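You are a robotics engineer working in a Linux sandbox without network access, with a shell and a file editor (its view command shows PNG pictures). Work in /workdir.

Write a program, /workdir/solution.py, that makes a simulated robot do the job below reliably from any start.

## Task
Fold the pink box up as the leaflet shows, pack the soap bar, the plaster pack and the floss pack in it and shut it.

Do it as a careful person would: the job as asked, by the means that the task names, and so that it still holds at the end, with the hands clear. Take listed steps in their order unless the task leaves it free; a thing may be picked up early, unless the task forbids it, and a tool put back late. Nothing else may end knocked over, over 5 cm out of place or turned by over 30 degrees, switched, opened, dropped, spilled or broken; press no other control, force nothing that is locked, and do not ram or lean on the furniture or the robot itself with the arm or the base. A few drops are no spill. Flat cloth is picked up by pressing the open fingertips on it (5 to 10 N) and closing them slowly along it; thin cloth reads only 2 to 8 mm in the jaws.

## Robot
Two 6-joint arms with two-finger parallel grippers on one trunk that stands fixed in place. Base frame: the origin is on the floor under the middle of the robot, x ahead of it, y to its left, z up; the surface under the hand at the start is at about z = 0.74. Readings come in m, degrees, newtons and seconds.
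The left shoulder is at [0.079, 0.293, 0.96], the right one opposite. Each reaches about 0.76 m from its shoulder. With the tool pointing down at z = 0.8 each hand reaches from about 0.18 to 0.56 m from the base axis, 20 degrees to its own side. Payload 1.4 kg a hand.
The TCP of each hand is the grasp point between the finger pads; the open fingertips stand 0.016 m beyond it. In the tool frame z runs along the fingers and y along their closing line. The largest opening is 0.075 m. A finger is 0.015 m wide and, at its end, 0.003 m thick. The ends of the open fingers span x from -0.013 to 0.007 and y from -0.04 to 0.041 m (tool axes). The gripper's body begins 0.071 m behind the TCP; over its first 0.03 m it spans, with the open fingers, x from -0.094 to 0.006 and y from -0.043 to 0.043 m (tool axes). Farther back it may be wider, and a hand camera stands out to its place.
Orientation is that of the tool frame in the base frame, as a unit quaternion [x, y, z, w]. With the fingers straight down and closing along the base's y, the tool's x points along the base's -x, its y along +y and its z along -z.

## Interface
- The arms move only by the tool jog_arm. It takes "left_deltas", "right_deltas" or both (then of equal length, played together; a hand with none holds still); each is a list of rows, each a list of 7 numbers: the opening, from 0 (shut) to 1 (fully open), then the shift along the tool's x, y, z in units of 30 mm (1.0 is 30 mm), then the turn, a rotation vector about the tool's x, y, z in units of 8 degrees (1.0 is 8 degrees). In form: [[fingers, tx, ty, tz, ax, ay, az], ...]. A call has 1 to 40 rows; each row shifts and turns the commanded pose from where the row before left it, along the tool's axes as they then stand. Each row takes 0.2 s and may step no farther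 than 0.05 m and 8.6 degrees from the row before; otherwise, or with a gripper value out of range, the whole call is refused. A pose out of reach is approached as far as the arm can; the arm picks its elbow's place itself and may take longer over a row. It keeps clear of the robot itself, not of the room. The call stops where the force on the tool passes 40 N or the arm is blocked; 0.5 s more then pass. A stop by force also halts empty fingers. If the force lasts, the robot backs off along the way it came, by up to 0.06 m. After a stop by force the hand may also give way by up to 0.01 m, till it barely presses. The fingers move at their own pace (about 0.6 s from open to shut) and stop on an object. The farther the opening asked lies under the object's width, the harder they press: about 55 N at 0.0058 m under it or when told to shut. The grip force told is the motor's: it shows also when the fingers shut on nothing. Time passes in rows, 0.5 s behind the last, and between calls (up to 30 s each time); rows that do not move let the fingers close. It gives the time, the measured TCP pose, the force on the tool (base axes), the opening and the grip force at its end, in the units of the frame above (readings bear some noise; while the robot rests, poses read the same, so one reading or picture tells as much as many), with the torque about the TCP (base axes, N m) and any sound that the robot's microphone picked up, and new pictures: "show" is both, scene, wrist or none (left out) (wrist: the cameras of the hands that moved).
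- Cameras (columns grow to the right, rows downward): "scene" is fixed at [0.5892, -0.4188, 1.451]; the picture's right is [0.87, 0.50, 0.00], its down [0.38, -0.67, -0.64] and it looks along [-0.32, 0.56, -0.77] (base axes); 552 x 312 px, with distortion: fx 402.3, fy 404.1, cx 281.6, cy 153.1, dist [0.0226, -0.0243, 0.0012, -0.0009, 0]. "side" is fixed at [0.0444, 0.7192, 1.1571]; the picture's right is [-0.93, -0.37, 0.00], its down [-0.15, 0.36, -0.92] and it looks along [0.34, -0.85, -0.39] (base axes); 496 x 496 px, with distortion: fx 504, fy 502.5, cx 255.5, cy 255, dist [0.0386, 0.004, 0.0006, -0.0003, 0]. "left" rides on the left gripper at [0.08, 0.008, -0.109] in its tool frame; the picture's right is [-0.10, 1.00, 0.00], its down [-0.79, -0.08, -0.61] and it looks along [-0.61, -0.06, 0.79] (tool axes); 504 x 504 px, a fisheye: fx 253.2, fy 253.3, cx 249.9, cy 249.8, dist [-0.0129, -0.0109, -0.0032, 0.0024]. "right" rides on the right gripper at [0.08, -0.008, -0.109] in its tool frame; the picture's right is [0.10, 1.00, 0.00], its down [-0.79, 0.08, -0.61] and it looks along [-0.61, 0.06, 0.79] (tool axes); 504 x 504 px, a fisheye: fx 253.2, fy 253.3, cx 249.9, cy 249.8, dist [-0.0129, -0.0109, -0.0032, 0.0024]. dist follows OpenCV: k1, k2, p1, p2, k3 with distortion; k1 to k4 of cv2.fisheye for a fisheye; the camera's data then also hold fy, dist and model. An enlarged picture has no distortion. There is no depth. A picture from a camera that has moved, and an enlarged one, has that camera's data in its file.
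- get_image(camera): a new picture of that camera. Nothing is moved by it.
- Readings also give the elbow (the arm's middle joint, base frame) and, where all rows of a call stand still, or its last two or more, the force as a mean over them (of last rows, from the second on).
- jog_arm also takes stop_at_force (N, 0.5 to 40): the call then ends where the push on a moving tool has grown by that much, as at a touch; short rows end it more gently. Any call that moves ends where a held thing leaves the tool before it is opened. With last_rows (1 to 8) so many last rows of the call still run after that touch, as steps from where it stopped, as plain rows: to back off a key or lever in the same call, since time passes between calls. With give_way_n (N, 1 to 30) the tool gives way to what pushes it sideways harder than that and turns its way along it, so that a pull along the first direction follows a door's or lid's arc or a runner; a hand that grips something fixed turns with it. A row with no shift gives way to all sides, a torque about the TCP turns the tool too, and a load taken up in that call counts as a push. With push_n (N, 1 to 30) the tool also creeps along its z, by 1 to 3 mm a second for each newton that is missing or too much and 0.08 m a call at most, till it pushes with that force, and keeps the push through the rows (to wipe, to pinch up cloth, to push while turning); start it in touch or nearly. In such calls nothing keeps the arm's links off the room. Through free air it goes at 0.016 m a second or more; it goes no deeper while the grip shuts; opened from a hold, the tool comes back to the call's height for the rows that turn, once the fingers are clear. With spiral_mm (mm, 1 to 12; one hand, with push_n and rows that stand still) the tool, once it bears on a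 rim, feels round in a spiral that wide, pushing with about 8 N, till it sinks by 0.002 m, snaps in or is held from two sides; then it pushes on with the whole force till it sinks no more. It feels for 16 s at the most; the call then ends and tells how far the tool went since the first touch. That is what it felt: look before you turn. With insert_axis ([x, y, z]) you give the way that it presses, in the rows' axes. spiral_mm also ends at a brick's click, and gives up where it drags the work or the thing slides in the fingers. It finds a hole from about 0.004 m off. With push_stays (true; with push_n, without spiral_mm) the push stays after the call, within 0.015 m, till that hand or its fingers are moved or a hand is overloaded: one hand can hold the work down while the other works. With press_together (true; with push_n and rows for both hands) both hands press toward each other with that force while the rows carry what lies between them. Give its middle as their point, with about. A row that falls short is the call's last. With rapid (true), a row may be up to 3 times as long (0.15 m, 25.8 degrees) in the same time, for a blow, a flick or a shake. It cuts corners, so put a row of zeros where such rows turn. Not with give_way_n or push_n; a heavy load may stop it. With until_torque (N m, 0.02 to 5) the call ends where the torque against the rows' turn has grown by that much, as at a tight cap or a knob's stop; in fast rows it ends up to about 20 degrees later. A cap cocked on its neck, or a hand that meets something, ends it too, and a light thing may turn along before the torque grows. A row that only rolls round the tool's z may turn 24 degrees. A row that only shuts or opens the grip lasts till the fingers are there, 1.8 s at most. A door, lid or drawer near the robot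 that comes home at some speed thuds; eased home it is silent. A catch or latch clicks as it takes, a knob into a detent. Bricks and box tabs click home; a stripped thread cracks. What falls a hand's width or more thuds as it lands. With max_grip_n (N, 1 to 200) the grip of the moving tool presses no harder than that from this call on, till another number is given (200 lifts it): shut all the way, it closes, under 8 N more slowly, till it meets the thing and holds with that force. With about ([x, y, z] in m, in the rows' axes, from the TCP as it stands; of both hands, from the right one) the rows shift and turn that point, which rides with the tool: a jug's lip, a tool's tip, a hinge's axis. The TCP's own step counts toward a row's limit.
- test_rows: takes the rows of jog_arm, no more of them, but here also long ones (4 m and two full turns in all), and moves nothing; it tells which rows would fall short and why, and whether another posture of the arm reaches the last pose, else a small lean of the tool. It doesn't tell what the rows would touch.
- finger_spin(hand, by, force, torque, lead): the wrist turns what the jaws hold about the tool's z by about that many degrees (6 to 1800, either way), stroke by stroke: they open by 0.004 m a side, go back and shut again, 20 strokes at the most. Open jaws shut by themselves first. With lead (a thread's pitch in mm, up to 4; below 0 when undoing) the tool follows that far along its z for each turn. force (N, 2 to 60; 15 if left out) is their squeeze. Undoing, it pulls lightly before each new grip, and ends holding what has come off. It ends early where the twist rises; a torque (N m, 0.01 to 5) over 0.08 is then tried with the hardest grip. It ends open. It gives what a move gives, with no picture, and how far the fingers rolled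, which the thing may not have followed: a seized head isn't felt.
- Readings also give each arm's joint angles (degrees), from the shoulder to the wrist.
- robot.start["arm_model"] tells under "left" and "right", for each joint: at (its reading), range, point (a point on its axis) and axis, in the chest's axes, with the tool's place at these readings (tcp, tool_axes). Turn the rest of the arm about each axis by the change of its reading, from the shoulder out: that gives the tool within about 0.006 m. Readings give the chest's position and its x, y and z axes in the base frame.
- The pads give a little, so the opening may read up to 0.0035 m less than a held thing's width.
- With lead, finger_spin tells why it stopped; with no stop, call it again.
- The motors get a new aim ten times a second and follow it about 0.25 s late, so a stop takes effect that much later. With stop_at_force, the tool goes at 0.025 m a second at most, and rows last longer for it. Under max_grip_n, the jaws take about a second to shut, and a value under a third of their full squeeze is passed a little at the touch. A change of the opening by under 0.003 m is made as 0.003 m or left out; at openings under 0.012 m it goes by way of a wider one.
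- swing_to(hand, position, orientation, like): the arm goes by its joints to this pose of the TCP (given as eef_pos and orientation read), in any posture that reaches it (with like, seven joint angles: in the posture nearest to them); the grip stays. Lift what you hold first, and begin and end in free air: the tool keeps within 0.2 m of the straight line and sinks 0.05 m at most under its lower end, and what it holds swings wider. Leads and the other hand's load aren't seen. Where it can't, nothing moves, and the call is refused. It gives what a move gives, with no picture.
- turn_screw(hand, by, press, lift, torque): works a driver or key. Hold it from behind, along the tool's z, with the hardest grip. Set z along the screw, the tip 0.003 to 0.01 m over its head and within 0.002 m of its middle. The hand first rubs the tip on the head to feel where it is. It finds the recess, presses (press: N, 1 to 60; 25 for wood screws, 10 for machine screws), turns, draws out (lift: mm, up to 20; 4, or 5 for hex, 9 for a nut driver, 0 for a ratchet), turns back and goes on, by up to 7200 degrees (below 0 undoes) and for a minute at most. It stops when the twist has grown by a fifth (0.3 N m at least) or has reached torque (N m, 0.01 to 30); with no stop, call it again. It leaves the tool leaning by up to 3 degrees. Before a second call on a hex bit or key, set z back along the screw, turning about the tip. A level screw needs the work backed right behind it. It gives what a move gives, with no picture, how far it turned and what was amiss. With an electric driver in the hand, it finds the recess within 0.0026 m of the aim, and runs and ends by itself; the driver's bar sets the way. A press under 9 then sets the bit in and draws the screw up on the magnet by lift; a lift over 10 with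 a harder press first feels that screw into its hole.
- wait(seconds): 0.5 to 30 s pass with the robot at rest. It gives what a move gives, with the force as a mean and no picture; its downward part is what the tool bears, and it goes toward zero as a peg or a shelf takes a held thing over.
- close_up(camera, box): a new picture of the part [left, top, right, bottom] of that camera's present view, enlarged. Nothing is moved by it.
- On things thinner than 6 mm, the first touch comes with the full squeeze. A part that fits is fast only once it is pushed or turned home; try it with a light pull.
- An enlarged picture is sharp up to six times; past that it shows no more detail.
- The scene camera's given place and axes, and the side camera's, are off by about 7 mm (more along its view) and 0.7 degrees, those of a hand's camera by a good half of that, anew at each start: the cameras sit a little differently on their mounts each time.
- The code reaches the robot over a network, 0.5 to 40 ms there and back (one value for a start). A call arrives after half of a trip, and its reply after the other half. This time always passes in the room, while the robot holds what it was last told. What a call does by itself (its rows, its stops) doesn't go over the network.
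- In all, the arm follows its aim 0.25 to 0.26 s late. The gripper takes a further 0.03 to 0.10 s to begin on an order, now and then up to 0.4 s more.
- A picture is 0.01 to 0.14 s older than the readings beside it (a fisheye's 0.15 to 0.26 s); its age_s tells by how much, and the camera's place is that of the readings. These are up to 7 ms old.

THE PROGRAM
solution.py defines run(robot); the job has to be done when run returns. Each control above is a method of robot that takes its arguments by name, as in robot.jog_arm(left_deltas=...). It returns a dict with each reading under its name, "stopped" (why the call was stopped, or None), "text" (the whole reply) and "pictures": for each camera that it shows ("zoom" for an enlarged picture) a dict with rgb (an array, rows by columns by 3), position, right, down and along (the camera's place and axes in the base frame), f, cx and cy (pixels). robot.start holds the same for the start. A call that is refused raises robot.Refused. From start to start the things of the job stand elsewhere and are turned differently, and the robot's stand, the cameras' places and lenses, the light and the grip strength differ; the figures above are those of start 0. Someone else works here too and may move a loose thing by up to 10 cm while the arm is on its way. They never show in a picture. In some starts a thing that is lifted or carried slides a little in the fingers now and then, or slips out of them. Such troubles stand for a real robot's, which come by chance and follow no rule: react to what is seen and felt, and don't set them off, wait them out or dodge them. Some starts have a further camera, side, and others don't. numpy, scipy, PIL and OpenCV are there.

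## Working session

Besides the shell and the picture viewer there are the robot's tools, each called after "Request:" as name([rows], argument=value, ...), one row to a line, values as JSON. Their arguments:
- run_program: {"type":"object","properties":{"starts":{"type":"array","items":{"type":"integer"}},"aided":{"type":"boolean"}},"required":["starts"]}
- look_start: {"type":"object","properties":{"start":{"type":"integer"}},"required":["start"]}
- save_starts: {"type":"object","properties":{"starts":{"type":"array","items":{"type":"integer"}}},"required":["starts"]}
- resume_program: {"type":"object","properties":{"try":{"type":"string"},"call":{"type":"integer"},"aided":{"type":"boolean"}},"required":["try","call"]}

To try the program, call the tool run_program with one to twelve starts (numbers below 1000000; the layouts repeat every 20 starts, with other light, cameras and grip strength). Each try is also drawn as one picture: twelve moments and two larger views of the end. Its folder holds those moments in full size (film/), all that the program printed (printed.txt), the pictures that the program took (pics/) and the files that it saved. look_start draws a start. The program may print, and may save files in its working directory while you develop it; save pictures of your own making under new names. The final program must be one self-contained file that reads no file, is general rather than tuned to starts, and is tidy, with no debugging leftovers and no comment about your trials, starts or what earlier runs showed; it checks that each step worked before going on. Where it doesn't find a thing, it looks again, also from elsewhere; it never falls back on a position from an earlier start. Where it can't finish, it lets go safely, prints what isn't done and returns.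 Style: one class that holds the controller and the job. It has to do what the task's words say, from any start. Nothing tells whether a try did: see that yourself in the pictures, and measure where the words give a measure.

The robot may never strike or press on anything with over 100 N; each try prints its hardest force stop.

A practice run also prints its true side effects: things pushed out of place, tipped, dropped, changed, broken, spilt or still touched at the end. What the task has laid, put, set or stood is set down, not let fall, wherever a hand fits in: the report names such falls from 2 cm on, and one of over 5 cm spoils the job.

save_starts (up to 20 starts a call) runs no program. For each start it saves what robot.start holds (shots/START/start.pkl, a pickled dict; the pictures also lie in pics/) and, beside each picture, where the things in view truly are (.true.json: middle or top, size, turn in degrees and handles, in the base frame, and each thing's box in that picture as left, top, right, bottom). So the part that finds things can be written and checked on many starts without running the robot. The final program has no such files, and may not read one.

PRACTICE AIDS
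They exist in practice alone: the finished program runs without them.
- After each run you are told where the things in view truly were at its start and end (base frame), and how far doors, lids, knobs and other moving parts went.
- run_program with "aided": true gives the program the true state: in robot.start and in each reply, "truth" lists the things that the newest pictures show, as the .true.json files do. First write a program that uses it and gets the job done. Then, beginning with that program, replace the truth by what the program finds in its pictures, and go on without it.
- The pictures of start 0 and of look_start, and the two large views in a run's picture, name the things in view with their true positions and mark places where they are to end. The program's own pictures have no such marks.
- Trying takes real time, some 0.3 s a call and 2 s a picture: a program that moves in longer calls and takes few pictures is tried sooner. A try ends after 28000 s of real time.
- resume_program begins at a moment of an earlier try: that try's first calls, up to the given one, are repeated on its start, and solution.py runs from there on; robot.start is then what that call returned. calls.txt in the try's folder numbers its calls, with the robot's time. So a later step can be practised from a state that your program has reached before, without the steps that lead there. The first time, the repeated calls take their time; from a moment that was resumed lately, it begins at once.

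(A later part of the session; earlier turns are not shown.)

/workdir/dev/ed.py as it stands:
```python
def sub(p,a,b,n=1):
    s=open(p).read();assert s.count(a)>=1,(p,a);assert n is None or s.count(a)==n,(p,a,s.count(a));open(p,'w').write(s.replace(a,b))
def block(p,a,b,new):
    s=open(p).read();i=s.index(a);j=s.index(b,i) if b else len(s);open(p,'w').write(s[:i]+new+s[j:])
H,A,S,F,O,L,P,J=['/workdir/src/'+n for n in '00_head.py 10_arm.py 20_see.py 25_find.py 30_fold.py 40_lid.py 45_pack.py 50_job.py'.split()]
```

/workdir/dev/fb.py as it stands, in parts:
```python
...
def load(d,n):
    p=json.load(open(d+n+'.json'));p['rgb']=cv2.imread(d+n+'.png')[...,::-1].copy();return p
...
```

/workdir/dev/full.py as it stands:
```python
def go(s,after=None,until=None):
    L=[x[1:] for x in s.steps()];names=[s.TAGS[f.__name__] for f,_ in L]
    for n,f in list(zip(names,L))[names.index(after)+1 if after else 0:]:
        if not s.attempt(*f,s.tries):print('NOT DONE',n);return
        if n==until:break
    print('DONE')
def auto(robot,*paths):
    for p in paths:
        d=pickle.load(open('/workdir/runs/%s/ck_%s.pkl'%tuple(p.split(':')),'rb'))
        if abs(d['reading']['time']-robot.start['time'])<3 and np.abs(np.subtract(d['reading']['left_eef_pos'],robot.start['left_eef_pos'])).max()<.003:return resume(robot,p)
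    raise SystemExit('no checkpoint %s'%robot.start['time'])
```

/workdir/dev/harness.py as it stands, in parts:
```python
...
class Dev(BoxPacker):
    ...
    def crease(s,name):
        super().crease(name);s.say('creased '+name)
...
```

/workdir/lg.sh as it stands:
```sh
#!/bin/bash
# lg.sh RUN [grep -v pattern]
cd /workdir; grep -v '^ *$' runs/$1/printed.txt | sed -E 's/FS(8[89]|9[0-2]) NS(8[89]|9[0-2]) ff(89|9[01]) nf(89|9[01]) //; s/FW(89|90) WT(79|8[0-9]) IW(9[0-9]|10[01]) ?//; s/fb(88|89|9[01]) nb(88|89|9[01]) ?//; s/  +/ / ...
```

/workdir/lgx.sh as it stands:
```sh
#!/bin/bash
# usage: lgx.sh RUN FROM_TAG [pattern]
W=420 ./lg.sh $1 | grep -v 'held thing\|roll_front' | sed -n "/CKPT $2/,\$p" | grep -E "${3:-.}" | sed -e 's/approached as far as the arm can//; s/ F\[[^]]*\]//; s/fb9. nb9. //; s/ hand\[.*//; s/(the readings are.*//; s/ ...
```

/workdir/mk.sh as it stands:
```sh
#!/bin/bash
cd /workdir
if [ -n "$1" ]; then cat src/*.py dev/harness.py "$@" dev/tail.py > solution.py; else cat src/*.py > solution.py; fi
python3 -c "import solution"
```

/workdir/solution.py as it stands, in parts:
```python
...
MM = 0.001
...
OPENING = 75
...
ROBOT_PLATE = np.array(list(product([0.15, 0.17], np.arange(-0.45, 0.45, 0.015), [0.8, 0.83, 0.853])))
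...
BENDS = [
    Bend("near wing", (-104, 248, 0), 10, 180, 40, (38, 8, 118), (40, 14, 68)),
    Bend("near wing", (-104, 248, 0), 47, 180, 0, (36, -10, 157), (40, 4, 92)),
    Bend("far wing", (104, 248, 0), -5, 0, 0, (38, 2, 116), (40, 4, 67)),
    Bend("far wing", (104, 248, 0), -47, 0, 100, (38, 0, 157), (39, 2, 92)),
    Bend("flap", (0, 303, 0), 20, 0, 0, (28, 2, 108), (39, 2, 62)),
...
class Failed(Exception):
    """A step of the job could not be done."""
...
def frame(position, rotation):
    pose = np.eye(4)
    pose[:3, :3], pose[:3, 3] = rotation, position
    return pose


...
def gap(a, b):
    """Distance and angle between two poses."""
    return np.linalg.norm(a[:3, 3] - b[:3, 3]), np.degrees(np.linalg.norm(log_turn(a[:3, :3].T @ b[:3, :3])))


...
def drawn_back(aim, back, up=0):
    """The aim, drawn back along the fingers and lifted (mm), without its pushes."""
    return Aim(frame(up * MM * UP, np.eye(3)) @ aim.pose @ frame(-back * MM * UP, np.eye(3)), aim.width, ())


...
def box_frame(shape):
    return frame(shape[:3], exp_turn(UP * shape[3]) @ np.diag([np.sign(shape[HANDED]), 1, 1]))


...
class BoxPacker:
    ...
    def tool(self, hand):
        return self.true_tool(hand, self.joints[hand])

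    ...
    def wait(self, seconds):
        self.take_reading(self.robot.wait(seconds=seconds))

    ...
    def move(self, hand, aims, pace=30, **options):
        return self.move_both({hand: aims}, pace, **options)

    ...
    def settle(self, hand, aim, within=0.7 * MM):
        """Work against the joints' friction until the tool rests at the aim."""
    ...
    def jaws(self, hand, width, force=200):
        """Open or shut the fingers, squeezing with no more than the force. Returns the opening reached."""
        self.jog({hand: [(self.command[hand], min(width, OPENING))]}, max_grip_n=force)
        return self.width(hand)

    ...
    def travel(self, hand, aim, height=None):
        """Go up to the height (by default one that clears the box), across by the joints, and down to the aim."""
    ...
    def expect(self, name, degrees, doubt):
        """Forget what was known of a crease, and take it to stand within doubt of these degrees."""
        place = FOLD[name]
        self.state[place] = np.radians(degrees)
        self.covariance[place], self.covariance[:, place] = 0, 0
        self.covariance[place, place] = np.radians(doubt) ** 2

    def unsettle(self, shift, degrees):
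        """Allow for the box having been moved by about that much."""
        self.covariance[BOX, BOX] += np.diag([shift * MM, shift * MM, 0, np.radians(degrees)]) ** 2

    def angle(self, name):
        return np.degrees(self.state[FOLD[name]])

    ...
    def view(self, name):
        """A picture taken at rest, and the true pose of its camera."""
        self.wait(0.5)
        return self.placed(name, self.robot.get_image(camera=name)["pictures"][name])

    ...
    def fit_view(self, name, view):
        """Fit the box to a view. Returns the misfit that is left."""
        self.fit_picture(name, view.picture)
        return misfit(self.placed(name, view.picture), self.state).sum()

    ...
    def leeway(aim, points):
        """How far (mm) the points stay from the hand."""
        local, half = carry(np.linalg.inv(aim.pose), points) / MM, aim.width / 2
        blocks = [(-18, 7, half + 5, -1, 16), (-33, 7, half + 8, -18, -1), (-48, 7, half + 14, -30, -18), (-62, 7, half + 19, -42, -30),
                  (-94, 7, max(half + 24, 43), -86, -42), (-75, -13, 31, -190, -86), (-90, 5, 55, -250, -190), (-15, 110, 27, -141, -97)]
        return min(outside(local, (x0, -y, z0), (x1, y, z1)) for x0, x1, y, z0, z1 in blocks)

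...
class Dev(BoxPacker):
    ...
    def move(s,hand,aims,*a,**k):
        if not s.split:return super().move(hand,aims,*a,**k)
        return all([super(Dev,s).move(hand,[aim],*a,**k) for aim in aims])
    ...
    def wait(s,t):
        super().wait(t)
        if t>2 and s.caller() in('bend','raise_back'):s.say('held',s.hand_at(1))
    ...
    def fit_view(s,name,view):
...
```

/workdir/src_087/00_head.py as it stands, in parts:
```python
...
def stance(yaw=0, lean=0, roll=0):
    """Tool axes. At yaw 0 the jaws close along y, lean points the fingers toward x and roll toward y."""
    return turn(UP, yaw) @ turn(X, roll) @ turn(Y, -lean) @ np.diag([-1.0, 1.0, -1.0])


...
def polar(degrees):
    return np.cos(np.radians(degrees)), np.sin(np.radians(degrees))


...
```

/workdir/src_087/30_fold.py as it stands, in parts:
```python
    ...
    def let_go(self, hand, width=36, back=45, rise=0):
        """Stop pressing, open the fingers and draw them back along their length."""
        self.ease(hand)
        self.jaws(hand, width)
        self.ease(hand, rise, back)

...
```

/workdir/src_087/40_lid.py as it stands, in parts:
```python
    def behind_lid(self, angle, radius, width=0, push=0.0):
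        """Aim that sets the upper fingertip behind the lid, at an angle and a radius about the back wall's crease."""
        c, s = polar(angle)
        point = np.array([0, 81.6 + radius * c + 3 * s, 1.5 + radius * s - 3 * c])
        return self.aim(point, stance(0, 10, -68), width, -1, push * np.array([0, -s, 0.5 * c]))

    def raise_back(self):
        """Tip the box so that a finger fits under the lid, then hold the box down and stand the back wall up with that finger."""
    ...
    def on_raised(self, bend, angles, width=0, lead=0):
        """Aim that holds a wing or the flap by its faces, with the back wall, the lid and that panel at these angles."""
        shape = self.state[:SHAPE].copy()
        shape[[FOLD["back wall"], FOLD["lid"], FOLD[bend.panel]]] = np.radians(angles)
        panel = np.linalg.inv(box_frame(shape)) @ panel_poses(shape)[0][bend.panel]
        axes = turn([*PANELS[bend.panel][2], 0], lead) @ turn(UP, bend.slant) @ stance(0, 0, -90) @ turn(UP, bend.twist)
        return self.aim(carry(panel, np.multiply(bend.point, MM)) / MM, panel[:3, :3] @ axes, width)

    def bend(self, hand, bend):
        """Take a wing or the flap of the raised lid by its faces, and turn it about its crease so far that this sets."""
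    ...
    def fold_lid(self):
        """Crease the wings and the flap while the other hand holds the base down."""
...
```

```bash
cd /workdir && python3 - <<'EOF'
exec(open('dev/ed.py').read())
block(L,'    def bend(self, hand, bend):','    def fold_lid(self):','''    def bend(self, hand, bend):
        """Take a wing or the flap of the raised lid by its faces, and turn it about its crease so far that this sets."""
        names = "back wall", "lid", bend.panel
        lead = max(bend.least - self.angle(bend.panel), 0)
        width = min(44 + 0.6 * lead, OPENING)
        self.travel(hand, drawn_back(self.on_raised(bend, list(map(self.angle, names)), width, lead), 45))
        self.fit_view(hand, self.view(hand))
        first = np.array(list(map(self.angle, names)))
        ready = self.on_raised(bend, first, width, lead)
        self.move(hand, [drawn_back(ready, 30), ready], 15)
        self.settle(hand, ready, 1.5 * MM)
        if self.jaws(hand, 0, 40) < 0.8:
            raise Failed(f"the {bend.panel} is not between the fingers")
        stroke = [self.on_raised(bend, angles) for angles in np.linspace(first + (0, 0, lead), bend.top, 8)]
        self.move(hand, stroke, 10)
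        self.settle(hand, stroke[-1], 0)
        self.wait(3)
        if self.width(hand) < 0.8 or gap(self.tool(hand), stroke[-1].pose)[1] > 8:
            raise Failed(f"the {bend.panel} has not been taken all the way")
        self.move(hand, [self.on_raised(bend, angles) for angles in np.linspace(bend.top, bend.rest, 4)], 10)
        self.let_go(hand, 36, 50)
        for name, degrees in zip(names, bend.rest):
            self.expect(name, degrees, 3)
        self.unsettle(1, 1)
        self.fit_view(hand, self.view(hand))

''')
EOF
grep -n "def bend" -A3 src/40_lid.py | head; grep -n "def fold_lid" src/40_lid.py
cat > dev/q1.py <<'EOF'
import pickle, numpy as np, sys
sys.path.insert(0,'/workdir')
from solution import *
d=pickle.load(open('/workdir/runs/087_start153/ck_packed.pkl','rb'))
s=object.__new__(BoxPacker);s.__dict__.update(d)
print(s.state[:4]*[1000,1000,1000,57.3])
for a in ((20,255,26),(30,150,26),(40,90,26),(50,70,26),(13,280),(17,196),(30,194),(20,280)):
    aim=s.behind_lid(*a)
    print(a,[round(s.leeway(aim._replace(width=75,pose=frame(box_frame(s.state)[:3,0]*x*MM,np.eye(3))@aim.pose),ROBOT_PLATE)) for x in (0,15,30,45)], round(s.leeway(aim,ROBOT_PLATE)))
for b in BENDS:
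    print(b.panel,[round(s.leeway(s.on_raised(b,a,75),ROBOT_PLATE)) for a in ((40,4,0),(30,4,0),b.top,b.rest)],round(s.leeway(drawn_back(s.on_raised(b,(40,4,0),75),45),ROBOT_PLATE)),round(s.leeway(drawn_back(s.on_raised(b,(30,4,0),75),45),ROBOT_PLATE)))
EOF
./mk.sh dev/full.py dev/fresh.py; python3 dev/q1.py; cat src/30_fold.py
```

```text
44:    def bend(self, hand, bend):
45-        """Take a wing or the flap of the raised lid by its faces, and turn it about its crease so far that this sets."""
46-        names = "back wall", "lid", bend.panel
47-        lead = max(bend.least - self.angle(bend.panel), 0)
70:    def fold_lid(self):
[354.9 -47.1 740.9   9.9]
(20, 255, 26) [-17, -7, 5, 15] -17
(30, 150, 26) [-5, 7, 19, 30] -5
(40, 90, 26) [4, 16, 26, 36] 4
(50, 70, 26) [8, 17, 30, 42] 8
(13, 280) [-20, -9, 1, 13] -20
(17, 196) [-11, 1, 12, 23] -11
(30, 194) [-2, 6, 15, 26] -2
(20, 280) [-5, -3, 6, 12] -5
near wing [-6, -21, 35, 25] 8 -8
near wing [-12, -14, 52, 26] -5 -8
far wing [124, 116, 132, 114] 124 116
far wing [159, 161, 40, 151] 177 178
flap [45, 18, 23, 71] 72 39

    # ---------------------------------------------------------------- folding

    def calibrate(self):
        """Show the blank to each hand's camera from the postures in which the hand will work."""
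        views = [((20, 30, 105), 40, 15), ((0, 60, 55), 90, 25), ((-50, -20, 55), 90, 20), ((60, 0, 55), 80, 30), ((0, 40, 65), 0, 10)]
        for end in (1, -1):
            hand = self.hand_at(end)
            for number, ((x, y, z), yaw, lean) in enumerate(views):
                aims = [self.aim((x + out, end * y, z), stance(-end * yaw, lean), OPENING) for out in range(0, 100, 10)]
                aim = next((aim for aim in aims if self.leeway(aim, ROBOT_PLATE) > 14), aims[-1])
                self.travel(hand, aim._replace(pose=self.leaning(hand, aim.pose)), 60)
                picture = self.view(hand).picture
                if number < 3:
                    self.find_fingertips(hand, picture)
                self.look(hand, self.placed(hand, picture))
            self.park(hand)

    def press_on(self, hand, x, y, axes, force=21):
        """Hold the card down on the table with the shut fingers."""
        point = np.array([x, y, 3])
        for share in (1, 0.75):
            self.travel(hand, self.aim(point - 55 * axes[:, 2], axes))
            self.look(hand)
            self.move(hand, [self.aim(point - 12 * axes[:, 2], axes)], 20)
            if self.move(hand, [self.aim(point, axes), self.aim(point, axes, force=-share * force * UP)], 10):
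                return
        raise Failed(f"the {hand} hand cannot hold the card down")

    def pinch_lean(self, hand, name, edge, yaw, width, least=0):
        """The least lean with which the hand can pinch up this edge; None if there is none."""
        outward = crease_of(name)[1]
        outer, inside = round(outward @ turn(UP, yaw) @ Y), edge + (4 - width) * outward + 3 * UP
        for lean in range(least, 40, 5):
            aims = [self.aim(inside + (8, 0, up), stance(yaw, lean, outer * roll), width, -outer) for roll, up in ((-3, 18), (-3, -10), (32, 0))]
            if self.within_reach(hand, aims):
                return lean
        return None

    def pinch_lift(self, hand, name, edge, yaw, width, least_lean):
        """Pinch a lying panel's edge against a fingertip pressed on the card, and roll the hand to lift it."""
        hinge, outward = crease_of(name)
        width, squeeze = (61, 24) if name.endswith("side") and self.angle(name) > 5.5 else (width, 17)
        outer, beyond, tight = round(outward @ turn(UP, yaw) @ Y), edge + 4 * outward, (edge - hinge) @ outward - 12
        inside, lean = beyond - width * outward + 3 * UP, self.pinch_lean(hand, name, edge, yaw, width, least_lean)
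        if lean is None:
            raise Failed(f"the {name} is out of reach")
        level = stance(yaw, lean, -outer * 2.8)
        self.travel(hand, self.aim(beyond + 14 * UP, level, width, outer))
        self.look(hand)
        poised = self.aim(beyond + 7 * UP, level, width, outer)
        self.move(hand, [poised])
        self.settle(hand, poised)
        for down in [slant * X - UP for slant in (0, 0.15, 0.3, 0.4)]:
            landed = self.aim(inside, level, width, -outer, 20 * down, -6 * UP)
            if self.clear_of_robot(hand, landed):
                break
        if self.move(hand, [self.aim(beyond, level, width, outer, -3 * UP), landed], 6):
            width = self.jaws(hand, tight, squeeze)
            inside = np.r_[self.fingertip(hand, -outer)[:2], 3]
            for roll, seconds in ((11, 2.5), (21, 2), (29, 1)):
                rolled = self.aim(inside, stance(yaw, lean, outer * roll), width, -outer, 24 * down, 4 * UP)
                if hand not in self.adrift and self.width(hand) > tight + 3 and self.move(hand, [rolled._replace(width=tight)], 10):
                    self.wait(seconds)
        if hand in self.adrift:
            self.opening[hand] = min(self.width(hand), OPENING)
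        self.let_go(hand, self.width(hand) + 14, 0, 40)

    def folded(self, name, point):
        """Where a point of the flat blank now is in the box frame."""
        return carry(np.linalg.inv(box_frame(self.state)) @ panel_poses(self.state)[0][name], np.multiply(point, MM)) / MM

    def start_fold(self, hand, names, edge, yaw, width, least_lean=0):
        """Pinch up the lying panels, of which the last bears the edge, until the edge stays off the table."""
        outer = round(crease_of(names[-1])[1] @ turn(UP, yaw) @ Y)
        for _ in range(6):
            if self.folded(names[-1], edge)[2] <= 13.5:
                self.pinch_lift(hand, names[-1], edge, yaw, width, least_lean)
                for name in names:
                    self.expect(name, self.angle(name) + 8 / len(names), 10 / len(names))
                self.unsettle(8, 3)
                above = self.aim(edge + 55 * UP, stance(yaw, 22), OPENING, outer)
                self.travel(hand, above._replace(pose=self.leaning(hand, above.pose)), 50)
                self.look(hand)
        if self.folded(names[-1], edge)[2] <= 13.5:
            raise Failed(f"the {names[-1]} does not come off the table")

    def overfold(self, hand, name):
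        """Push a started panel over past upright with the pad of the outer finger, so that its crease sets."""
        fold = FOLDS[name]
        edge = np.array(fold.edge)
        point, outward = crease_of(name)
        length = (edge - point) @ outward
        hinge = edge - length * outward
        outer = round(outward @ turn(UP, fold.yaw) @ Y)
        axes = stance(fold.yaw, self.pinch_lean(hand, name, *fold[1:5]) or fold.lean)

        def place(angle):
            c, s = polar(angle)
            if angle <= 90:
                return hinge + (1.5 + length * c) * outward + max(length * s - 9, 3) * UP
            return hinge + ((length - 9) * c + 1.5 * s) * outward + (1.5 + (length - 9) * s - 1.5 * c) * UP

        def pad(angle, clear=0.0, push=0.0):
            c, s = polar(angle)
            preload = np.clip((70 - angle) / 30, 0, 1)
            force = push * (c * UP - s * outward - preload * (c * outward + s * UP))
            return self.aim(place(angle) + clear * outward, axes, length + 14, outer, force)

        self.travel(hand, pad(self.angle(name), 9))
        self.look(hand)
        self.move(hand, [pad(angle, 0, 4) for angle in np.linspace(self.angle(name), 70, 4)], 6)
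        push = 4.0
        for angle in np.r_[np.arange(80, fold.top, 10), fold.top, fold.top]:
            self.move(hand, [pad(angle, 0, push)], 8)
            c, s = polar(angle)
            lag = (place(angle) - self.fingertip(hand, outer)) @ (c * UP - s * outward)
            push = np.clip(push + 0.12 * lag, 2, 12)
        self.wait(4)
        self.move(hand, [pad(angle) for angle in np.linspace(fold.top, fold.rest, 4)] + [pad(fold.rest, 16)], 8)
        self.expect(name, fold.rest, 6)

    def crease(self, name):
        """Fold a side, a wing or the flap up from the table, while the other hand holds the card down."""
        fold = FOLDS[name]
        pusher, holder = self.hand_at(fold.end), self.hand_at(-fold.end)
        for allowance in (20, 8):
            if self.angle(name) < fold.least:
                self.park(holder)
                self.start_fold(pusher, [name], np.array(fold.edge), fold.yaw, fold.width)
                self.press_on(holder, *fold.hold, stance(*fold.axes))
                self.overfold(pusher, name)
                self.ease(holder, 0, 50)
                self.inspect(pusher, name, fold.rest)
                self.park(holder)
            if self.angle(name) < fold.least - allowance:
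                raise Failed(f"the {name} does not stay up")

    def on_side(self, side, along, height):
        """The point of a side wall's plane at this height."""
        c, s = polar(self.angle(SIDE[side] + " side"))
        return np.array([side * (86.5 + (height - 1.5) * c / s), along, height])

    def grip_wall(self, hand, point, axes, force=25, width=36):
        """Take a standing wall between the fingers."""
        self.travel(hand, self.aim(point - 40 * axes[:, 2], axes, width))
        self.look(hand)
        self.move(hand, [self.aim(point, axes, width)], 15)
        self.settle(hand, self.aim(point, axes, width), 1.5 * MM)
        if np.linalg.norm(self.fingertip(hand) - point) > 12 or self.jaws(hand, 0, force) < 0.8:
            raise Failed("the wall is not between the fingers")

    def side_grip(self, side, end, along, lean, height):
        """The point and the tool axes with which the hand at that end grips a side."""
        return self.on_side(side, end * along, height), stance(-end * 90, lean, -end * side * (88 - self.angle(SIDE[side] + " side")))

    def hold_upright(self, hand, side, along, axes, force=15):
        """Grip a side so that it stands square, and press the box onto the table by it."""
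        point = np.array([side * 86.5, along, 23])
        self.grip_wall(hand, point, axes, 40, 52)
        self.move(hand, [self.aim(point, axes, force=-force * UP)], 8)

    def let_go(self, hand, width=36, back=45, rise=0):
        """Stop pressing, open the fingers and draw them back along their length."""
        self.ease(hand)
        self.jaws(hand, width)
        self.ease(hand, rise, back)

    def sliding(self, place, aim):
        """The aim, carried along with the box on its way to a place (x, y, yaw)."""
        start = box_frame(self.state)
        change = place - self.state[[0, 1, 3]]
        change[2] = wrapped(change[2])
        path = []
        for share in np.linspace(0, 1, 7):
            x, y, yaw = self.state[[0, 1, 3]] + share * change
            motion = box_frame([x, y, self.state[2], yaw, self.state[HANDED]]) @ np.linalg.inv(start)
            path.append(Aim(motion @ aim.pose, aim.width, [(force, carry(motion, point)) for force, point in aim.pushes]))
        return path

    def shift_box(self, side, place):
        """Slide the box to a place by a side that stands."""
        def room(choice):
            hand, (point, axes) = self.hand_at(choice[1]), self.side_grip(side, choice[1], 10, choice[0], 29)
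            path = self.sliding(place, self.aim(point - 45 * axes[:, 2], axes))[::3]
            return min(20, self.leeway(self.aim(point, axes, 36), lid), *(self.joint_room(hand, self.reach(hand, aim.pose)) for aim in path))

        lid = self.points_on(("lid", "far wing", "near wing", "flap"))
        lean, end = max(product((10, 20, 30), (-1, 1)), key=room)
        hand, (point, axes) = self.hand_at(end), self.side_grip(side, end, 10, lean, 29)
        self.park(self.hand_at(-end))
        self.grip_wall(hand, point, axes)
        self.move(hand, self.sliding(place, self.aim(point + 2 * UP, axes)), 12)
        self.state[[0, 1, 3]] = place
        self.move(hand, [self.aim(point, axes)])
        self.unsettle(4, 2)
        self.let_go(hand)
        self.look(hand)
        return hand

    def drag_blank(self, place):
        """Slide the flat blank to a place with two fingertips on its base."""
        hand, point = self.hands_for(self.state)[0], np.array([0, 0, 3])
        pull = 4 * box_frame(self.state)[:3, :3].T @ unit([*(place[:2] - self.state[:2]), 0])
        for axes in [stance(0, lean) for lean in (24, 18, 12, 6, 0)]:
            path = self.sliding(place, self.aim(point, axes, 70, force=pull - 12 * UP))
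            if all(self.clear_of_robot(hand, aim, 12) for aim in path):
                break
        self.travel(hand, self.aim(point + 15 * UP, axes, 70))
        self.move(hand, [self.aim(point, axes, 70, force=-12 * UP)], 6)
        start = self.tool(hand)
        self.move(hand, path, 10)
        self.state[:2] = carry(self.tool(hand), TIP * MM)[:2]
        self.state[3] += log_turn(self.tool(hand)[:3, :3] @ start[:3, :3].T)[2]
        self.unsettle(6, 5)
        self.ease(hand, 90)
        self.look(hand)
        return hand

    def fold_sides(self):
        """Begin with the side that is within reach; the box is then slid by it to where the other is."""
        def first_side():
            return max((1, -1), key=lambda side: (self.angle(SIDE[side] + " side") > 10, side * (0.36 - self.state[0])))

        name = SIDE[first_side()] + " side"
        fold = FOLDS[name]
        leans = [self.pinch_lean(self.hand_at(-1), name, fold.edge + 15 * X, fold.yaw + more, fold.width, fold.lean) for more in (0, 10)]
        if self.angle(name) < fold.least and None in leans:
            self.make_room("blank", 0)
        first = first_side()
        self.crease(SIDE[first] + " side")
        self.make_room(SIDE[-first] + " side", first)
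        self.crease(SIDE[-first] + " side")

    def fold_ear(self, side, end):
        """Sweep an ear inward past square with the shut fingers, while the other hand holds its wall."""
        name = f"{SIDE[side]} {END[end]} ear"
        sweeper, holder = self.hand_at(end), self.hand_at(-end)
        hinge, axes = self.on_side(side, end * 78.3, 27), stance(-end * 90, 37)

        def tip(angle, clear, push=0.0):
            c, s = polar(angle)
            along, ahead = np.array([-side * s, end * c, 0]), np.array([-side * c, -end * s, 0])
            return self.aim(hinge + 38 * along - clear * ahead, axes, force=push * ahead)

        self.travel(sweeper, tip(self.angle(name), 22), 80)
        self.grip_wall(holder, *self.side_grip(side, -end, 45, 34, 28))
        self.move(sweeper, [tip(angle, 6, 1.5) for angle in np.r_[np.arange(self.angle(name), 145, 20), 152]], 8)
        self.wait(3)
        if gap(self.tool(sweeper), tip(152, 6).pose)[0] > 15 * MM:
            raise Failed(f"the {name} does not give way")
        self.move(sweeper, [tip(135, 8), tip(110, 12)], 10)
        self.ease(sweeper, 55)
        self.let_go(holder)
        self.inspect(sweeper, name, 92)

    def fold_ears(self):
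        self.make_room("front", 1)
        for side, end in product((1, -1), (1, -1)):
            name = f"{SIDE[side]} {END[end]} ear"
            if self.angle(name) < 70:
                self.fold_ear(side, end)
            if self.angle(name) < 70:
                raise Failed(f"the {name} does not stay in")

    def at_front(self, finger, x, row):
        y, z, lean, roll, width, ahead, up = row
        return self.aim((x, y, z), stance(0, lean, roll), width, finger, ahead * Y + up * UP)

    def trace(self, hand, finger, x, path):
        """Lead a fingertip through a table of places in a plane across the front wall."""
        rows = [[np.interp(place, range(len(path)), column) for column in np.transpose(path)] for place in np.arange(0, len(path) - 0.9, 0.5)]
        self.follow(hand, [self.at_front(finger, x, row) for row in rows])

    def hook_inner_wall(self, hand, x=-18):
        """Get under the inner wall's edge and push it over, leaning on the edge so that the front wall stays low."""
        edge = self.folded("inner wall", (x, -184.2, 0))[1]
        scoop = stance(0, 0, 40)
        start = self.aim((x, edge - 10, 5), scoop)
        self.travel(hand, start, 70)
        self.settle(hand, start)
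        self.move(hand, [self.aim((x, edge - 8, 2), scoop, force=-UP), self.aim((x, edge + 11, 3), scoop, force=Y)], 6)
        self.trace(hand, 1, x, HOOK)
        self.wait(2)
        self.move(hand, [self.aim((x, y, z), stance(0, 0, -15)) for y, z in ((-125, 66), (-155, 70), (-165, 100))], 10)
        for name, degrees in (("near side", 91), ("front wall", 15), ("wall top", 1)):
            self.expect(name, degrees, 2)
        self.inspect(hand, "inner wall", 54)
        if self.angle("inner wall") < 35:
            raise Failed("the inner wall has not come over")

    def roll_front(self, hand, x=-58):
        """Keep the front wall up with one finger, and press the inner wall over the ears with the other."""
        y, z, _, roll = RAISE[0][:4]
        self.move(hand, [self.aim((x, y - 20, z + up), stance(0, 0, roll), OPENING, -1) for up in (70, 5)])
        self.trace(hand, -1, x, RAISE)
        self.move(hand, [self.at_front(-1, x, row) for row in PRESS], 6)
        for ahead, down in ((0, 13), (-2, 16), (1, 19), (-4, 22), (2, 24), (-5, 25), (2, 26), (-5, 26)):
            height = self.fingertip(hand, 1)[2]
            if height < 38 or not self.move(hand, [self.at_front(-1, x, (-83, height - 4, 0, 6, 36, ahead, -down))], 6):
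                break
        for name, degrees in (("near side", 83), ("front wall", 60), ("wall top", 20), ("inner wall", 80)):
            self.expect(name, degrees, 10)
        if self.fingertip(hand, 1)[2] < 42:
            self.trace(hand, -1, x, SQUEEZE)
        if self.width(hand) > 25:
            self.let_go(hand, OPENING, 60)
            raise Failed("the inner wall does not go down over the ears")

    def lock_front(self, hand, x=-60):
        """Squeeze the rolled wall square and bear on its ridge with the palm until both tabs click home."""
        def bear(force, width):
            pose = self.aim((x, -83, 23), stance(0, -27), width, -1).pose
            aim = Aim(pose, width, [(-force * UP, carry(pose, [-0.09, 0, -0.065]))])
            return self.insist(hand, aim)

        self.clicks = 0
        for width in (9.3, 9.1, 9.5, 8.7, 9.2, 9.8, 8.3, 9.3):
            self.jaws(hand, 15)
            if not bear(10, 15) or self.fingertip(hand)[2] > 42:
                break
            self.jaws(hand, width)
            for force in (24, 29):
                if self.clicks < 2 and bear(force, width) and self.reading[hand + "_grip_force"] < 30:
                    self.wait(2)
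            bear(10, width)
            if self.clicks >= 2:
                break
        self.jaws(hand, 18)
        self.let_go(hand, OPENING, 60)
        if self.clicks < 2:
            raise Failed("the inner wall's tabs do not click into the base")
        for name, degrees in (("front wall", 89.5), ("wall top", 81), ("inner wall", 98.5), ("far side", 88.8), ("near side", 88.8),
                              ("far front ear", 89.6), ("near front ear", 89.6)):
            self.expect(name, degrees, 0.7)
        self.unsettle(4, 3)
        self.look(hand)

    def fold_front(self):
        roller, holder = self.hand_at(-1), self.hand_at(1)
        self.make_room("front", 1)
        self.start_fold(roller, ["wall top", "inner wall"], np.array([15, -184.2, 0]), 0, 69, 12)
        self.hold_upright(holder, -1, 41, stance(-90, 34, -4.5), 20)
        if self.angle("inner wall") < 35:
            self.hook_inner_wall(roller)
        self.roll_front(roller)
        self.let_go(holder)
        self.lock_front(roller)
```

```bash
cd /workdir && python3 - <<'EOF'
exec(open('dev/ed.py').read())
block(L,'    def behind_lid(','    def raise_back(','''    def behind_lid(self, angle, radius, width=0, push=0.0):
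        """Aim, clear of the robot, that sets the upper fingertip behind the lid at an angle and a radius about the back wall's crease."""
        c, s = polar(angle)
        point, force = np.array([0, 81.6 + radius * c + 3 * s, 1.5 + radius * s - 3 * c]), push * np.array([0, -s, 0.5 * c])
        aims = [self.aim(point + out * X, stance(0, 10, -68), width, -1, force) for out in range(0, 60, 8)]
        return next((aim for aim in aims if self.leeway(aim._replace(width=OPENING), ROBOT_PLATE) > 3), aims[-1])

''')
s=open('dev/harness.py').read()
print([l for l in s.split('\n') if 'def resume' in l or 'ck_%s' in l][1:3])
EOF
cat > dev/a1.py <<'EOF'
def run(robot):
    s=auto(robot,'087_start141:back','087_start148:back','087_start153:packed');s.verbose=1;s.tries=2
    if s.packed: go(s,'packed')
    else: go(s,'back','lid')
EOF
./mk.sh dev/full.py dev/a1.py
```

```text
['def resume(robot,path,cls=None):', "    d=pickle.load(open('/workdir/runs/%s/ck_%s.pkl'%tuple(path.split(':')),'rb'));s=object.__new__(cls or Dev);st=d.pop('start0');n=d.pop('n');s.__dict__.update(d);s.strokes=[BENDS[i] for i in d.get('strokes',range(5))];s.robot=Count(robot,n);s.robot.start=st"]
```

Request:
resume_program(try="087_start141", call=462, aided=true)

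```text
start 141: the program ran to its end; ended at 883 s after 112 calls; force stops 0; side effects: none; picture: runs/088_start141/film.png
truly, at the start (base frame, m): pink box middle [0.3, 0.032, 0.741], turned 161.0 degrees; soap bar middle [0.501, 0.209, 0.75], turned -96.0 degrees; pink box inside top [0.299, 0.03, 0.743], turned 161.0 degrees; plaster pack middle [0.493, -0.046, 0.749], turned -54.0 degrees; floss pack middle [0.444, -0.157, 0.749], turned -81.0 degrees; pink box inner wall middle [0.352, 0.185, 0.741], turned to 0.0 degrees (shut 90.0, open 0.0); pink box wall top middle [0.343, 0.159, 0.741], turned to -0.0 degrees (shut 90.0, open 0.0); pink box front wall middle [0.334, 0.132, 0.741], turned to -0.0 degrees (shut 90.0, open 0.0); pink box right front ear middle [0.229, 0.169, 0.741], turned to -0.0 degrees (shut 90.0, open 0.0); thread guard middle [0.237, -0.473, 0.762], turned 0.0 degrees; thread guard middle [0.323, -0.473, 0.756], turned 0.0 degrees; thread guard middle [0.237, -0.387, 0.762], turned 0.0 degrees; pink box left front ear middle [0.439, 0.098, 0.741], turned to -0.0 degrees (shut 90.0, open 0.0); guard board middle [0.28, -0.43, 0.752], turned -90.0 degrees; thread guard middle [0.323, -0.387, 0.756], turned 0.0 degrees; pink box right side middle [0.194, 0.068, 0.741], turned to 0.0 degrees (shut 90.0, open 0.0)
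truly, at the end (base frame, m): pink box middle [0.341, 0.076, 0.741], turned 177.0 degrees; soap bar middle [0.501, 0.209, 0.75], turned -96.0 degrees; pink box inside top [0.341, 0.074, 0.743], turned 177.0 degrees; plaster pack middle [0.497, -0.008, 0.749], turned -56.0 degrees; floss pack middle [0.507, -0.155, 0.749], turned -81.0 degrees; thread guard middle [0.323, -0.387, 0.756], turned 0.0 degrees; thread guard middle [0.237, -0.387, 0.762], turned 0.0 degrees; guard board middle [0.28, -0.43, 0.752], turned -90.0 degrees; thread guard middle [0.323, -0.473, 0.756], turned 0.0 degrees; thread guard middle [0.237, -0.473, 0.762], turned 0.0 degrees; pink box lid flap middle [0.327, -0.152, 0.895], turned to 59.6 degrees (shut 90.0, open 0.0); spare wheel middle [0.44, -0.37, 0.752], turned 0.0 degrees; spare wheel middle [0.44, -0.495, 0.752], turned 0.0 degrees; pink box wall top middle [0.346, 0.154, 0.791], turned to 79.4 degrees (shut 90.0, open 0.0); pink box lid middle [0.331, -0.101, 0.824], turned to 4.8 degrees (shut 90.0, open 0.0); pink box right front ear middle [0.288, 0.157, 0.767], turned to 89.6 degrees (shut 90.0, open 0.0)
truly, parts that move: pink box inner wall turns from 90 (shut) to 0 (open) degrees: 0 at the start, -0.1 to 127.3 on the way, 99.7 at the end; pink box wall top turns from 90 (shut) to 0 (open) degrees: -0 at the start, -0.4 to 81.3 on the way, 79.4 at the end; pink box front wall turns from 90 (shut) to 0 (open) degrees: -0 at the start, -0.1 to 90.7 on the way, 89.5 at the end; pink box right front ear turns from 90 (shut) to 0 (open) degrees: -0 at the start, -5.1 to 164 on the way, 89.6 at the end; pink box left front ear turns from 90 (shut) to 0 (open) degrees: -0 at the start, -2.2 to 165.6 on the way, 89.6 at the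 end; pink box right side turns from 90 (shut) to 0 (open) degrees: 0 at the start, 0 to 137 on the way, 88.7 at the end; pink box lid flap turns from 90 (shut) to 0 (open) degrees: 0 at the start, -11.7 to 106.3 on the way, 59.6 at the end; pink box left lid wing turns from 90 (shut) to 0 (open) degrees: 0 at the start, 0 to 156.2 on the way, 91.3 at the end
```

```bash
cd /workdir && ./lgx.sh 088_start141 xx 2>/dev/null | head -3; W=200 ./lg.sh 088_start141 | sed -e 's/fb9. nb9. //' | cut -c1-170 | head -40
```

```text
 look #465 left press_on: m[0] err[-3.4 6. 0. ] 0.1 nb-3 hand[0.2 -0.5 0.7]
 bendfit #471 m68 before [43.1 10.7 0. 0. 0. ] after [43. 10.7 0. 0. 0. ] true [42.5 11.1 0.1 0.1 1.2] tip [-1.2 -1.6 0.3]
 bendfit #486 m82 before [40. 14. 68. 0. 0.] after [38.7 14.3 69.4 0. 0. ] true [42. 11.1 67.5 0.1 1.2] tip [-1. 0.6 -0.3]
756.8 #486 bent near wing: box(340 79 175.0 t0) BW42 LID11 nw68 FL1
 bendfit #490 m1 before [38.7 14.3 69.4 0. 0. ] after [40.9 12. 68.8 0. 0. ] true [42. 11.1 67.5 0.1 1.2] tip [0.4 -3.4 -1.3]
 bendfit #505 m26 before [40. 4. 92. 0. 0.] after [41.4 2.1 91.1 0. 0. ] true [40.8 11.1 90.6 0.1 -1. ] tip [-2.5 -3.5 -0. ]
780.7 #505 bent near wing: box(341 78 176.0 t0) BW41 LID11 nw91 FL-1
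 bendfit #509 m65 before [41.4 2.1 91.1 0. 0. ] after [41.8 1.6 91.1 0. 0. ] true [40.8 11.1 90.6 0.1 -1. ] tip [-0.9 3.4 -0.8]
 bendfit #524 m87 before [40. 4. 91.1 67. 0. ] after [39.4 3.8 91.1 66.9 0. ] true [42. 11.1 90.6 67. -1. ] tip [-0.1 -3.1 -0.2]
807.9 #524 bent far wing: box(341 78 176.0 t0) BW42 LID11 fw67 nw91 FL-1
 bendfit #528 m3 before [39.4 3.8 91.1 66.9 0. ] after [40.2 2.8 91.2 67. 0. ] true [42. 11.1 90.6 67. -1. ] tip [-0.9 -1.8 -1. ]
 bendfit #544 m5 before [39. 2. 91.2 92. 0. ] after [39.3 0.6 91.1 97.5 0. ] true [39.6 0.9 90.6 91.4 -1. ] tip [-4. -1.5 -0.1]
834.2 #544 bent far wing: box(341 76 176.0 t0) BW40 LID1 fw91 nw91 FL-1
 bendfit #548 m115 before [39.3 0.6 91.1 97.5 0. ] after [38.5 1.6 91.1 97.1 0. ] true [39.6 0.9 90.6 91.4 -1. ] tip [0.7 0.1 0.6]
 bendfit #563 m60 before [39. 2. 91.1 97.1 62. ] after [39.4 3.6 91. 95.7 62. ] true [37.9 0.9 90.6 91.4 59.6] tip [-0.1 -2.7 -0.5]
859.7 #563 bent flap: box(341 76 177.0 t0) BW38 LID1 fw91 nw91 FL60
 find_box #574 err[-2.2 1.4 0. ] -0.1 nb-3
882.5 #574 CKPT lid: box(341 76 177.0 t0) BW38 LID5 fw91 nw91 FL60
DONE
```

```bash
cd /workdir && cp -r src src_088 && cat src/45_pack.py && head -3 src/40_lid.py && tail -3 src/10_arm.py && cat src/*.py | awk 'length>140' | wc -l; cat src/*.py | wc -l; python3 -m pyflakes solution.py 2>&1 | head -3; grep -n "FOLDS\|crease(" dev/harness.py mock.py | cut -c1-150
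```

```text
    # ---------------------------------------------------------------- packing

    def in_slot(self, name, lean, height, force=None):
        """Aim over a thing's place in the box; the hand leans less than it is asked to where its camera needs the room."""
        while lean > 8 and self.leeway(self.aim((*SLOTS[name], 7), stance(0, lean)), ROBOT_PLATE) < 9:
            lean -= 4
        return self.aim((*SLOTS[name], height), stance(0, lean), force=force)

    def in_box(self, name):
        """Where a thing lies in the box frame: x and y (mm), and the degrees by which it lies askew."""
        x, y, _ = carry(np.linalg.inv(box_frame(self.state)), self.top_of(name).mean(0)) / MM
        return np.array([x, y, np.degrees(wrapped(self.goods[name][2] - self.state[3], np.pi))])

    def is_inside(self, name):
        return np.abs(self.in_box(name)[:2]).max() < 65

    def agape(self, name):
        return GOODS[name][1] + (12 if self.is_inside(name) else 23)

    def plan_grasp(self, name, place, obstacles, margin):
        """A hand, its turn against the thing and its lean with which the thing can be taken at this place and set in the box."""
        for lean, hand in product((20, 15, 25, 30), self.hands_for(place)):
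            out = np.r_[unit(place[:2] - self.foot(hand)), 0]
            facing = np.pi * (out @ exp_turn(UP * place[2]) @ X < 0)
            for turned in (facing, facing + np.pi):
                aims = [self.over_good(place + out * margin * MM, place[2] + turned + np.radians(skewed), lean, height, self.agape(name))
                        for height in (4, 72, 38, 100, 125, 150) for skewed in (-margin / 2, margin / 2)]
                if (self.within_reach(hand, aims[:4] + [self.in_slot(name, lean, height) for height in (7, 72)])
                        and min(self.leeway(aim, obstacles) for aim in aims) > 2 + margin / 3):
                    return hand, turned, lean
        return None

    def handy_place(self, name, obstacles, limit):
        """The nearest place, short of the limit in x, to which a thing can be slid so that a hand can take it."""
        def free(move):
            tops = [self.top_of(name, start + share * move) for share in (0.3, 0.55, 0.8, 1)]
            room = min(np.linalg.norm(top[:, None, :2] - low, axis=-1).min() for top in tops)
            return room > 12 * MM and tops[-1][:, 0].max() < limit - MM

        start, present = self.goods[name], self.obstacles(name)
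        low = present[present[:, 2] < self.state[2] + 0.04, :2]
        moves = np.array(list(product(np.arange(-150, 46, 15) * MM, np.arange(-180, 181, 30) * MM, np.radians(ASIDES))))
        places = [start + move for move in sorted(moves, key=lambda move: np.linalg.norm(move * (0.7, 1, 0.1))) if free(move)]
        for margin, place in product((15, 7), places):
            if self.plan_grasp(name, place, obstacles, margin) and self.dragging_hand(name, place):
                return place
        for move in np.array([(-45, 0, 0), (-30, 30, 0), (-30, -30, 0)]) * MM:
            if free(move) and self.dragging_hand(name, start + move):
                return start + move
        raise Failed(f"there is no place at which the {name} could be taken")

    def bring_within_reach(self):
        """Slide those things nearer that could not be taken where they lie once the lid is up."""
        for name in sorted(self.goods, key=lambda name: abs(self.goods[name][1] - self.state[1])):
            for _ in range(3):
                lying = self.state.copy()
                for crease, degrees in {"back wall": 42, "lid": 4, **{bend.panel: bend.rest[2] for bend in BENDS}}.items():
                    self.state[FOLD[crease]] = np.radians(degrees)
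                obstacles, self.state = self.obstacles(name), lying
                if self.plan_grasp(name, self.goods[name], obstacles, 5) is None:
                    self.drag(name, self.handy_place(name, obstacles, self.row_end + 6 * MM))

    def over_grasp(self, name, turned, lean, height):
        place = self.goods[name]
        return self.over_good(place, place[2] + turned, lean, height + 3 * self.is_inside(name), self.agape(name))

    def hover(self, name, hand, turned, lean):
        """Bring the hand over a thing. Returns whether it still lies there."""
        self.go_over(hand, self.over_grasp(name, turned, lean, 72)._replace(width=OPENING))
        return self.sight(hand, name, self.is_inside(name))

    def grasp(self, name, hand, turned, lean):
        """Take a thing across its width. Returns whether the fingers hold it."""
        high, above, down = (self.over_grasp(name, turned, lean, height) for height in (66, 30, 4))
        if not self.within_reach(hand, [high, above, down]):
            return False
        self.move(hand, [high, above], 20)
        self.settle(hand, above, 1.5 * MM)
        self.move(hand, [down], 8)
        self.settle(hand, down, 1.5 * MM)
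        if gap(self.tool(hand), down.pose)[0] < 8 * MM and abs(self.jaws(hand, 0, 10) - GOODS[name][1] - 2) < 9:
            self.carried = hand, down._replace(width=0)
            return True
        self.jaws(hand, down.width)
        self.ease(hand, 70)
        return False

    def carry_path(self, name, hand, turned, lean):
        """The lowest way from where a thing is held to over its place in the box that keeps the hand off the lid."""
        place, box, obstacles = self.goods[name], box_frame(self.state), self.obstacles(name)
        yaw, end = place[2] + turned, self.in_slot(name, lean, 72)
        twist = wrapped(np.arctan2(box[1, 0], box[0, 0]) - yaw)
        ways = [[self.over_good(place, yaw, lean, 72, 0),
                 self.over_good(place[:2] - max(self.in_box(name)[1] - level, 0) * MM * box[:2, 1], yaw + share * twist, lean, height, 0)]
                for height, level, share in product((72, 95), (40, 10), (0.2, 0, 0.4))]
        for way in ways + [[self.over_good(place, yaw, lean, height, 0) for height in (72, 210)] + [self.in_slot(name, lean, 210)]]:
            with suppress(Failed):
                poses = [self.leaning(hand, aim.pose) for aim in way] + [end.pose]
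                passed = [Aim(between(a, b, part), 50, ()) for a, b in zip(poses, poses[1:]) for part in np.linspace(0.1, 1, 10)]
                if min(self.leeway(aim, obstacles) for aim in passed) > (8 if len(way) == 2 else 0) and self.within_reach(hand, passed[2::3]):
                    return [Aim(pose, 0, ()) for pose in poses]
        raise Failed(f"there is no free way to carry the {name}")

    def put_in(self, name, hand, turned, lean):
        """Carry the held thing over the far side, set it down in the box and see where it has come to lie."""
        width = self.width(hand)
        if self.move(hand, self.carry_path(name, hand, turned, lean), 20) and self.width(hand) > width - 6:
            self.look(hand)
            over = self.in_slot(name, lean, 35)
            if self.move(hand, [self.in_slot(name, lean, 66), over], 12):
                self.settle(hand, over, 1.5 * MM)
                self.move(hand, [self.in_slot(name, lean, 7, force=-1.5 * UP)], 6)
        held = self.width(hand) > width - 6
        self.jaws(hand, width + 8)
        self.carried = None
        self.goods[name] = np.r_[carry(self.tool(hand), TIP * MM)[:2], self.state[3]]
        here = Aim(self.tool(hand), width + 8, ())
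        self.move(hand, [self.adapted(hand, aim) for aim in (drawn_back(here, 0, 3), drawn_back(here, 0, 75), drawn_back(here, 0, 90)._replace(width=OPENING))], 15)
        self.sight(hand, name, held and self.is_inside(name))

    def pack_good(self, name):
        """Put a thing in the box. Where it comes to lie off its place, it is taken up again, twice at the most."""
        corrections, limit = 0, self.row_end + 6 * MM
        for _ in range(10):
            obstacles, far_end = self.obstacles(name), self.top_of(name)[:, 0].max()
            plan = self.plan_grasp(name, self.goods[name], obstacles, 0) if far_end < limit else None
            if self.is_inside(name):
                if plan is None or corrections == 2 or (np.abs(self.in_box(name) - (*SLOTS[name], 0)) < (6, 9, 12)).all():
                    self.packed[name] = self.goods.pop(name)
                    return
                corrections += 1
            if plan is None:
                self.drag(name, self.handy_place(name, obstacles, limit))
            elif self.hover(name, *plan):
                if self.grasp(name, *plan):
                    self.put_in(name, *plan)
                elif not self.is_inside(name):
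                    limit = min(limit, max(far_end - 5 * MM, self.row_end - 30 * MM))
        raise Failed(f"the {name} cannot be packed")

    def pack(self):
        self.keep_site()
        for name in GOODS:
            if name in self.goods:
                self.pack_good(name)

    def behind_lid(self, angle, radius, width=0, push=0.0):
        """Aim, clear of the robot, that sets the upper fingertip behind the lid at an angle and a radius about the back wall's crease."""
        tip = (TIP + np.sign(self.state[HANDED]) * finger * self.width(hand) / 2 * Y) * MM
        return carry(np.linalg.inv(box_frame(self.state)) @ self.tool(hand), tip) / MM

8
1920
python3.13: No module named pyflakes
dev/harness.py:103:    def crease(s,name):
dev/harness.py:104:        super().crease(name);s.say('creased '+name)
```

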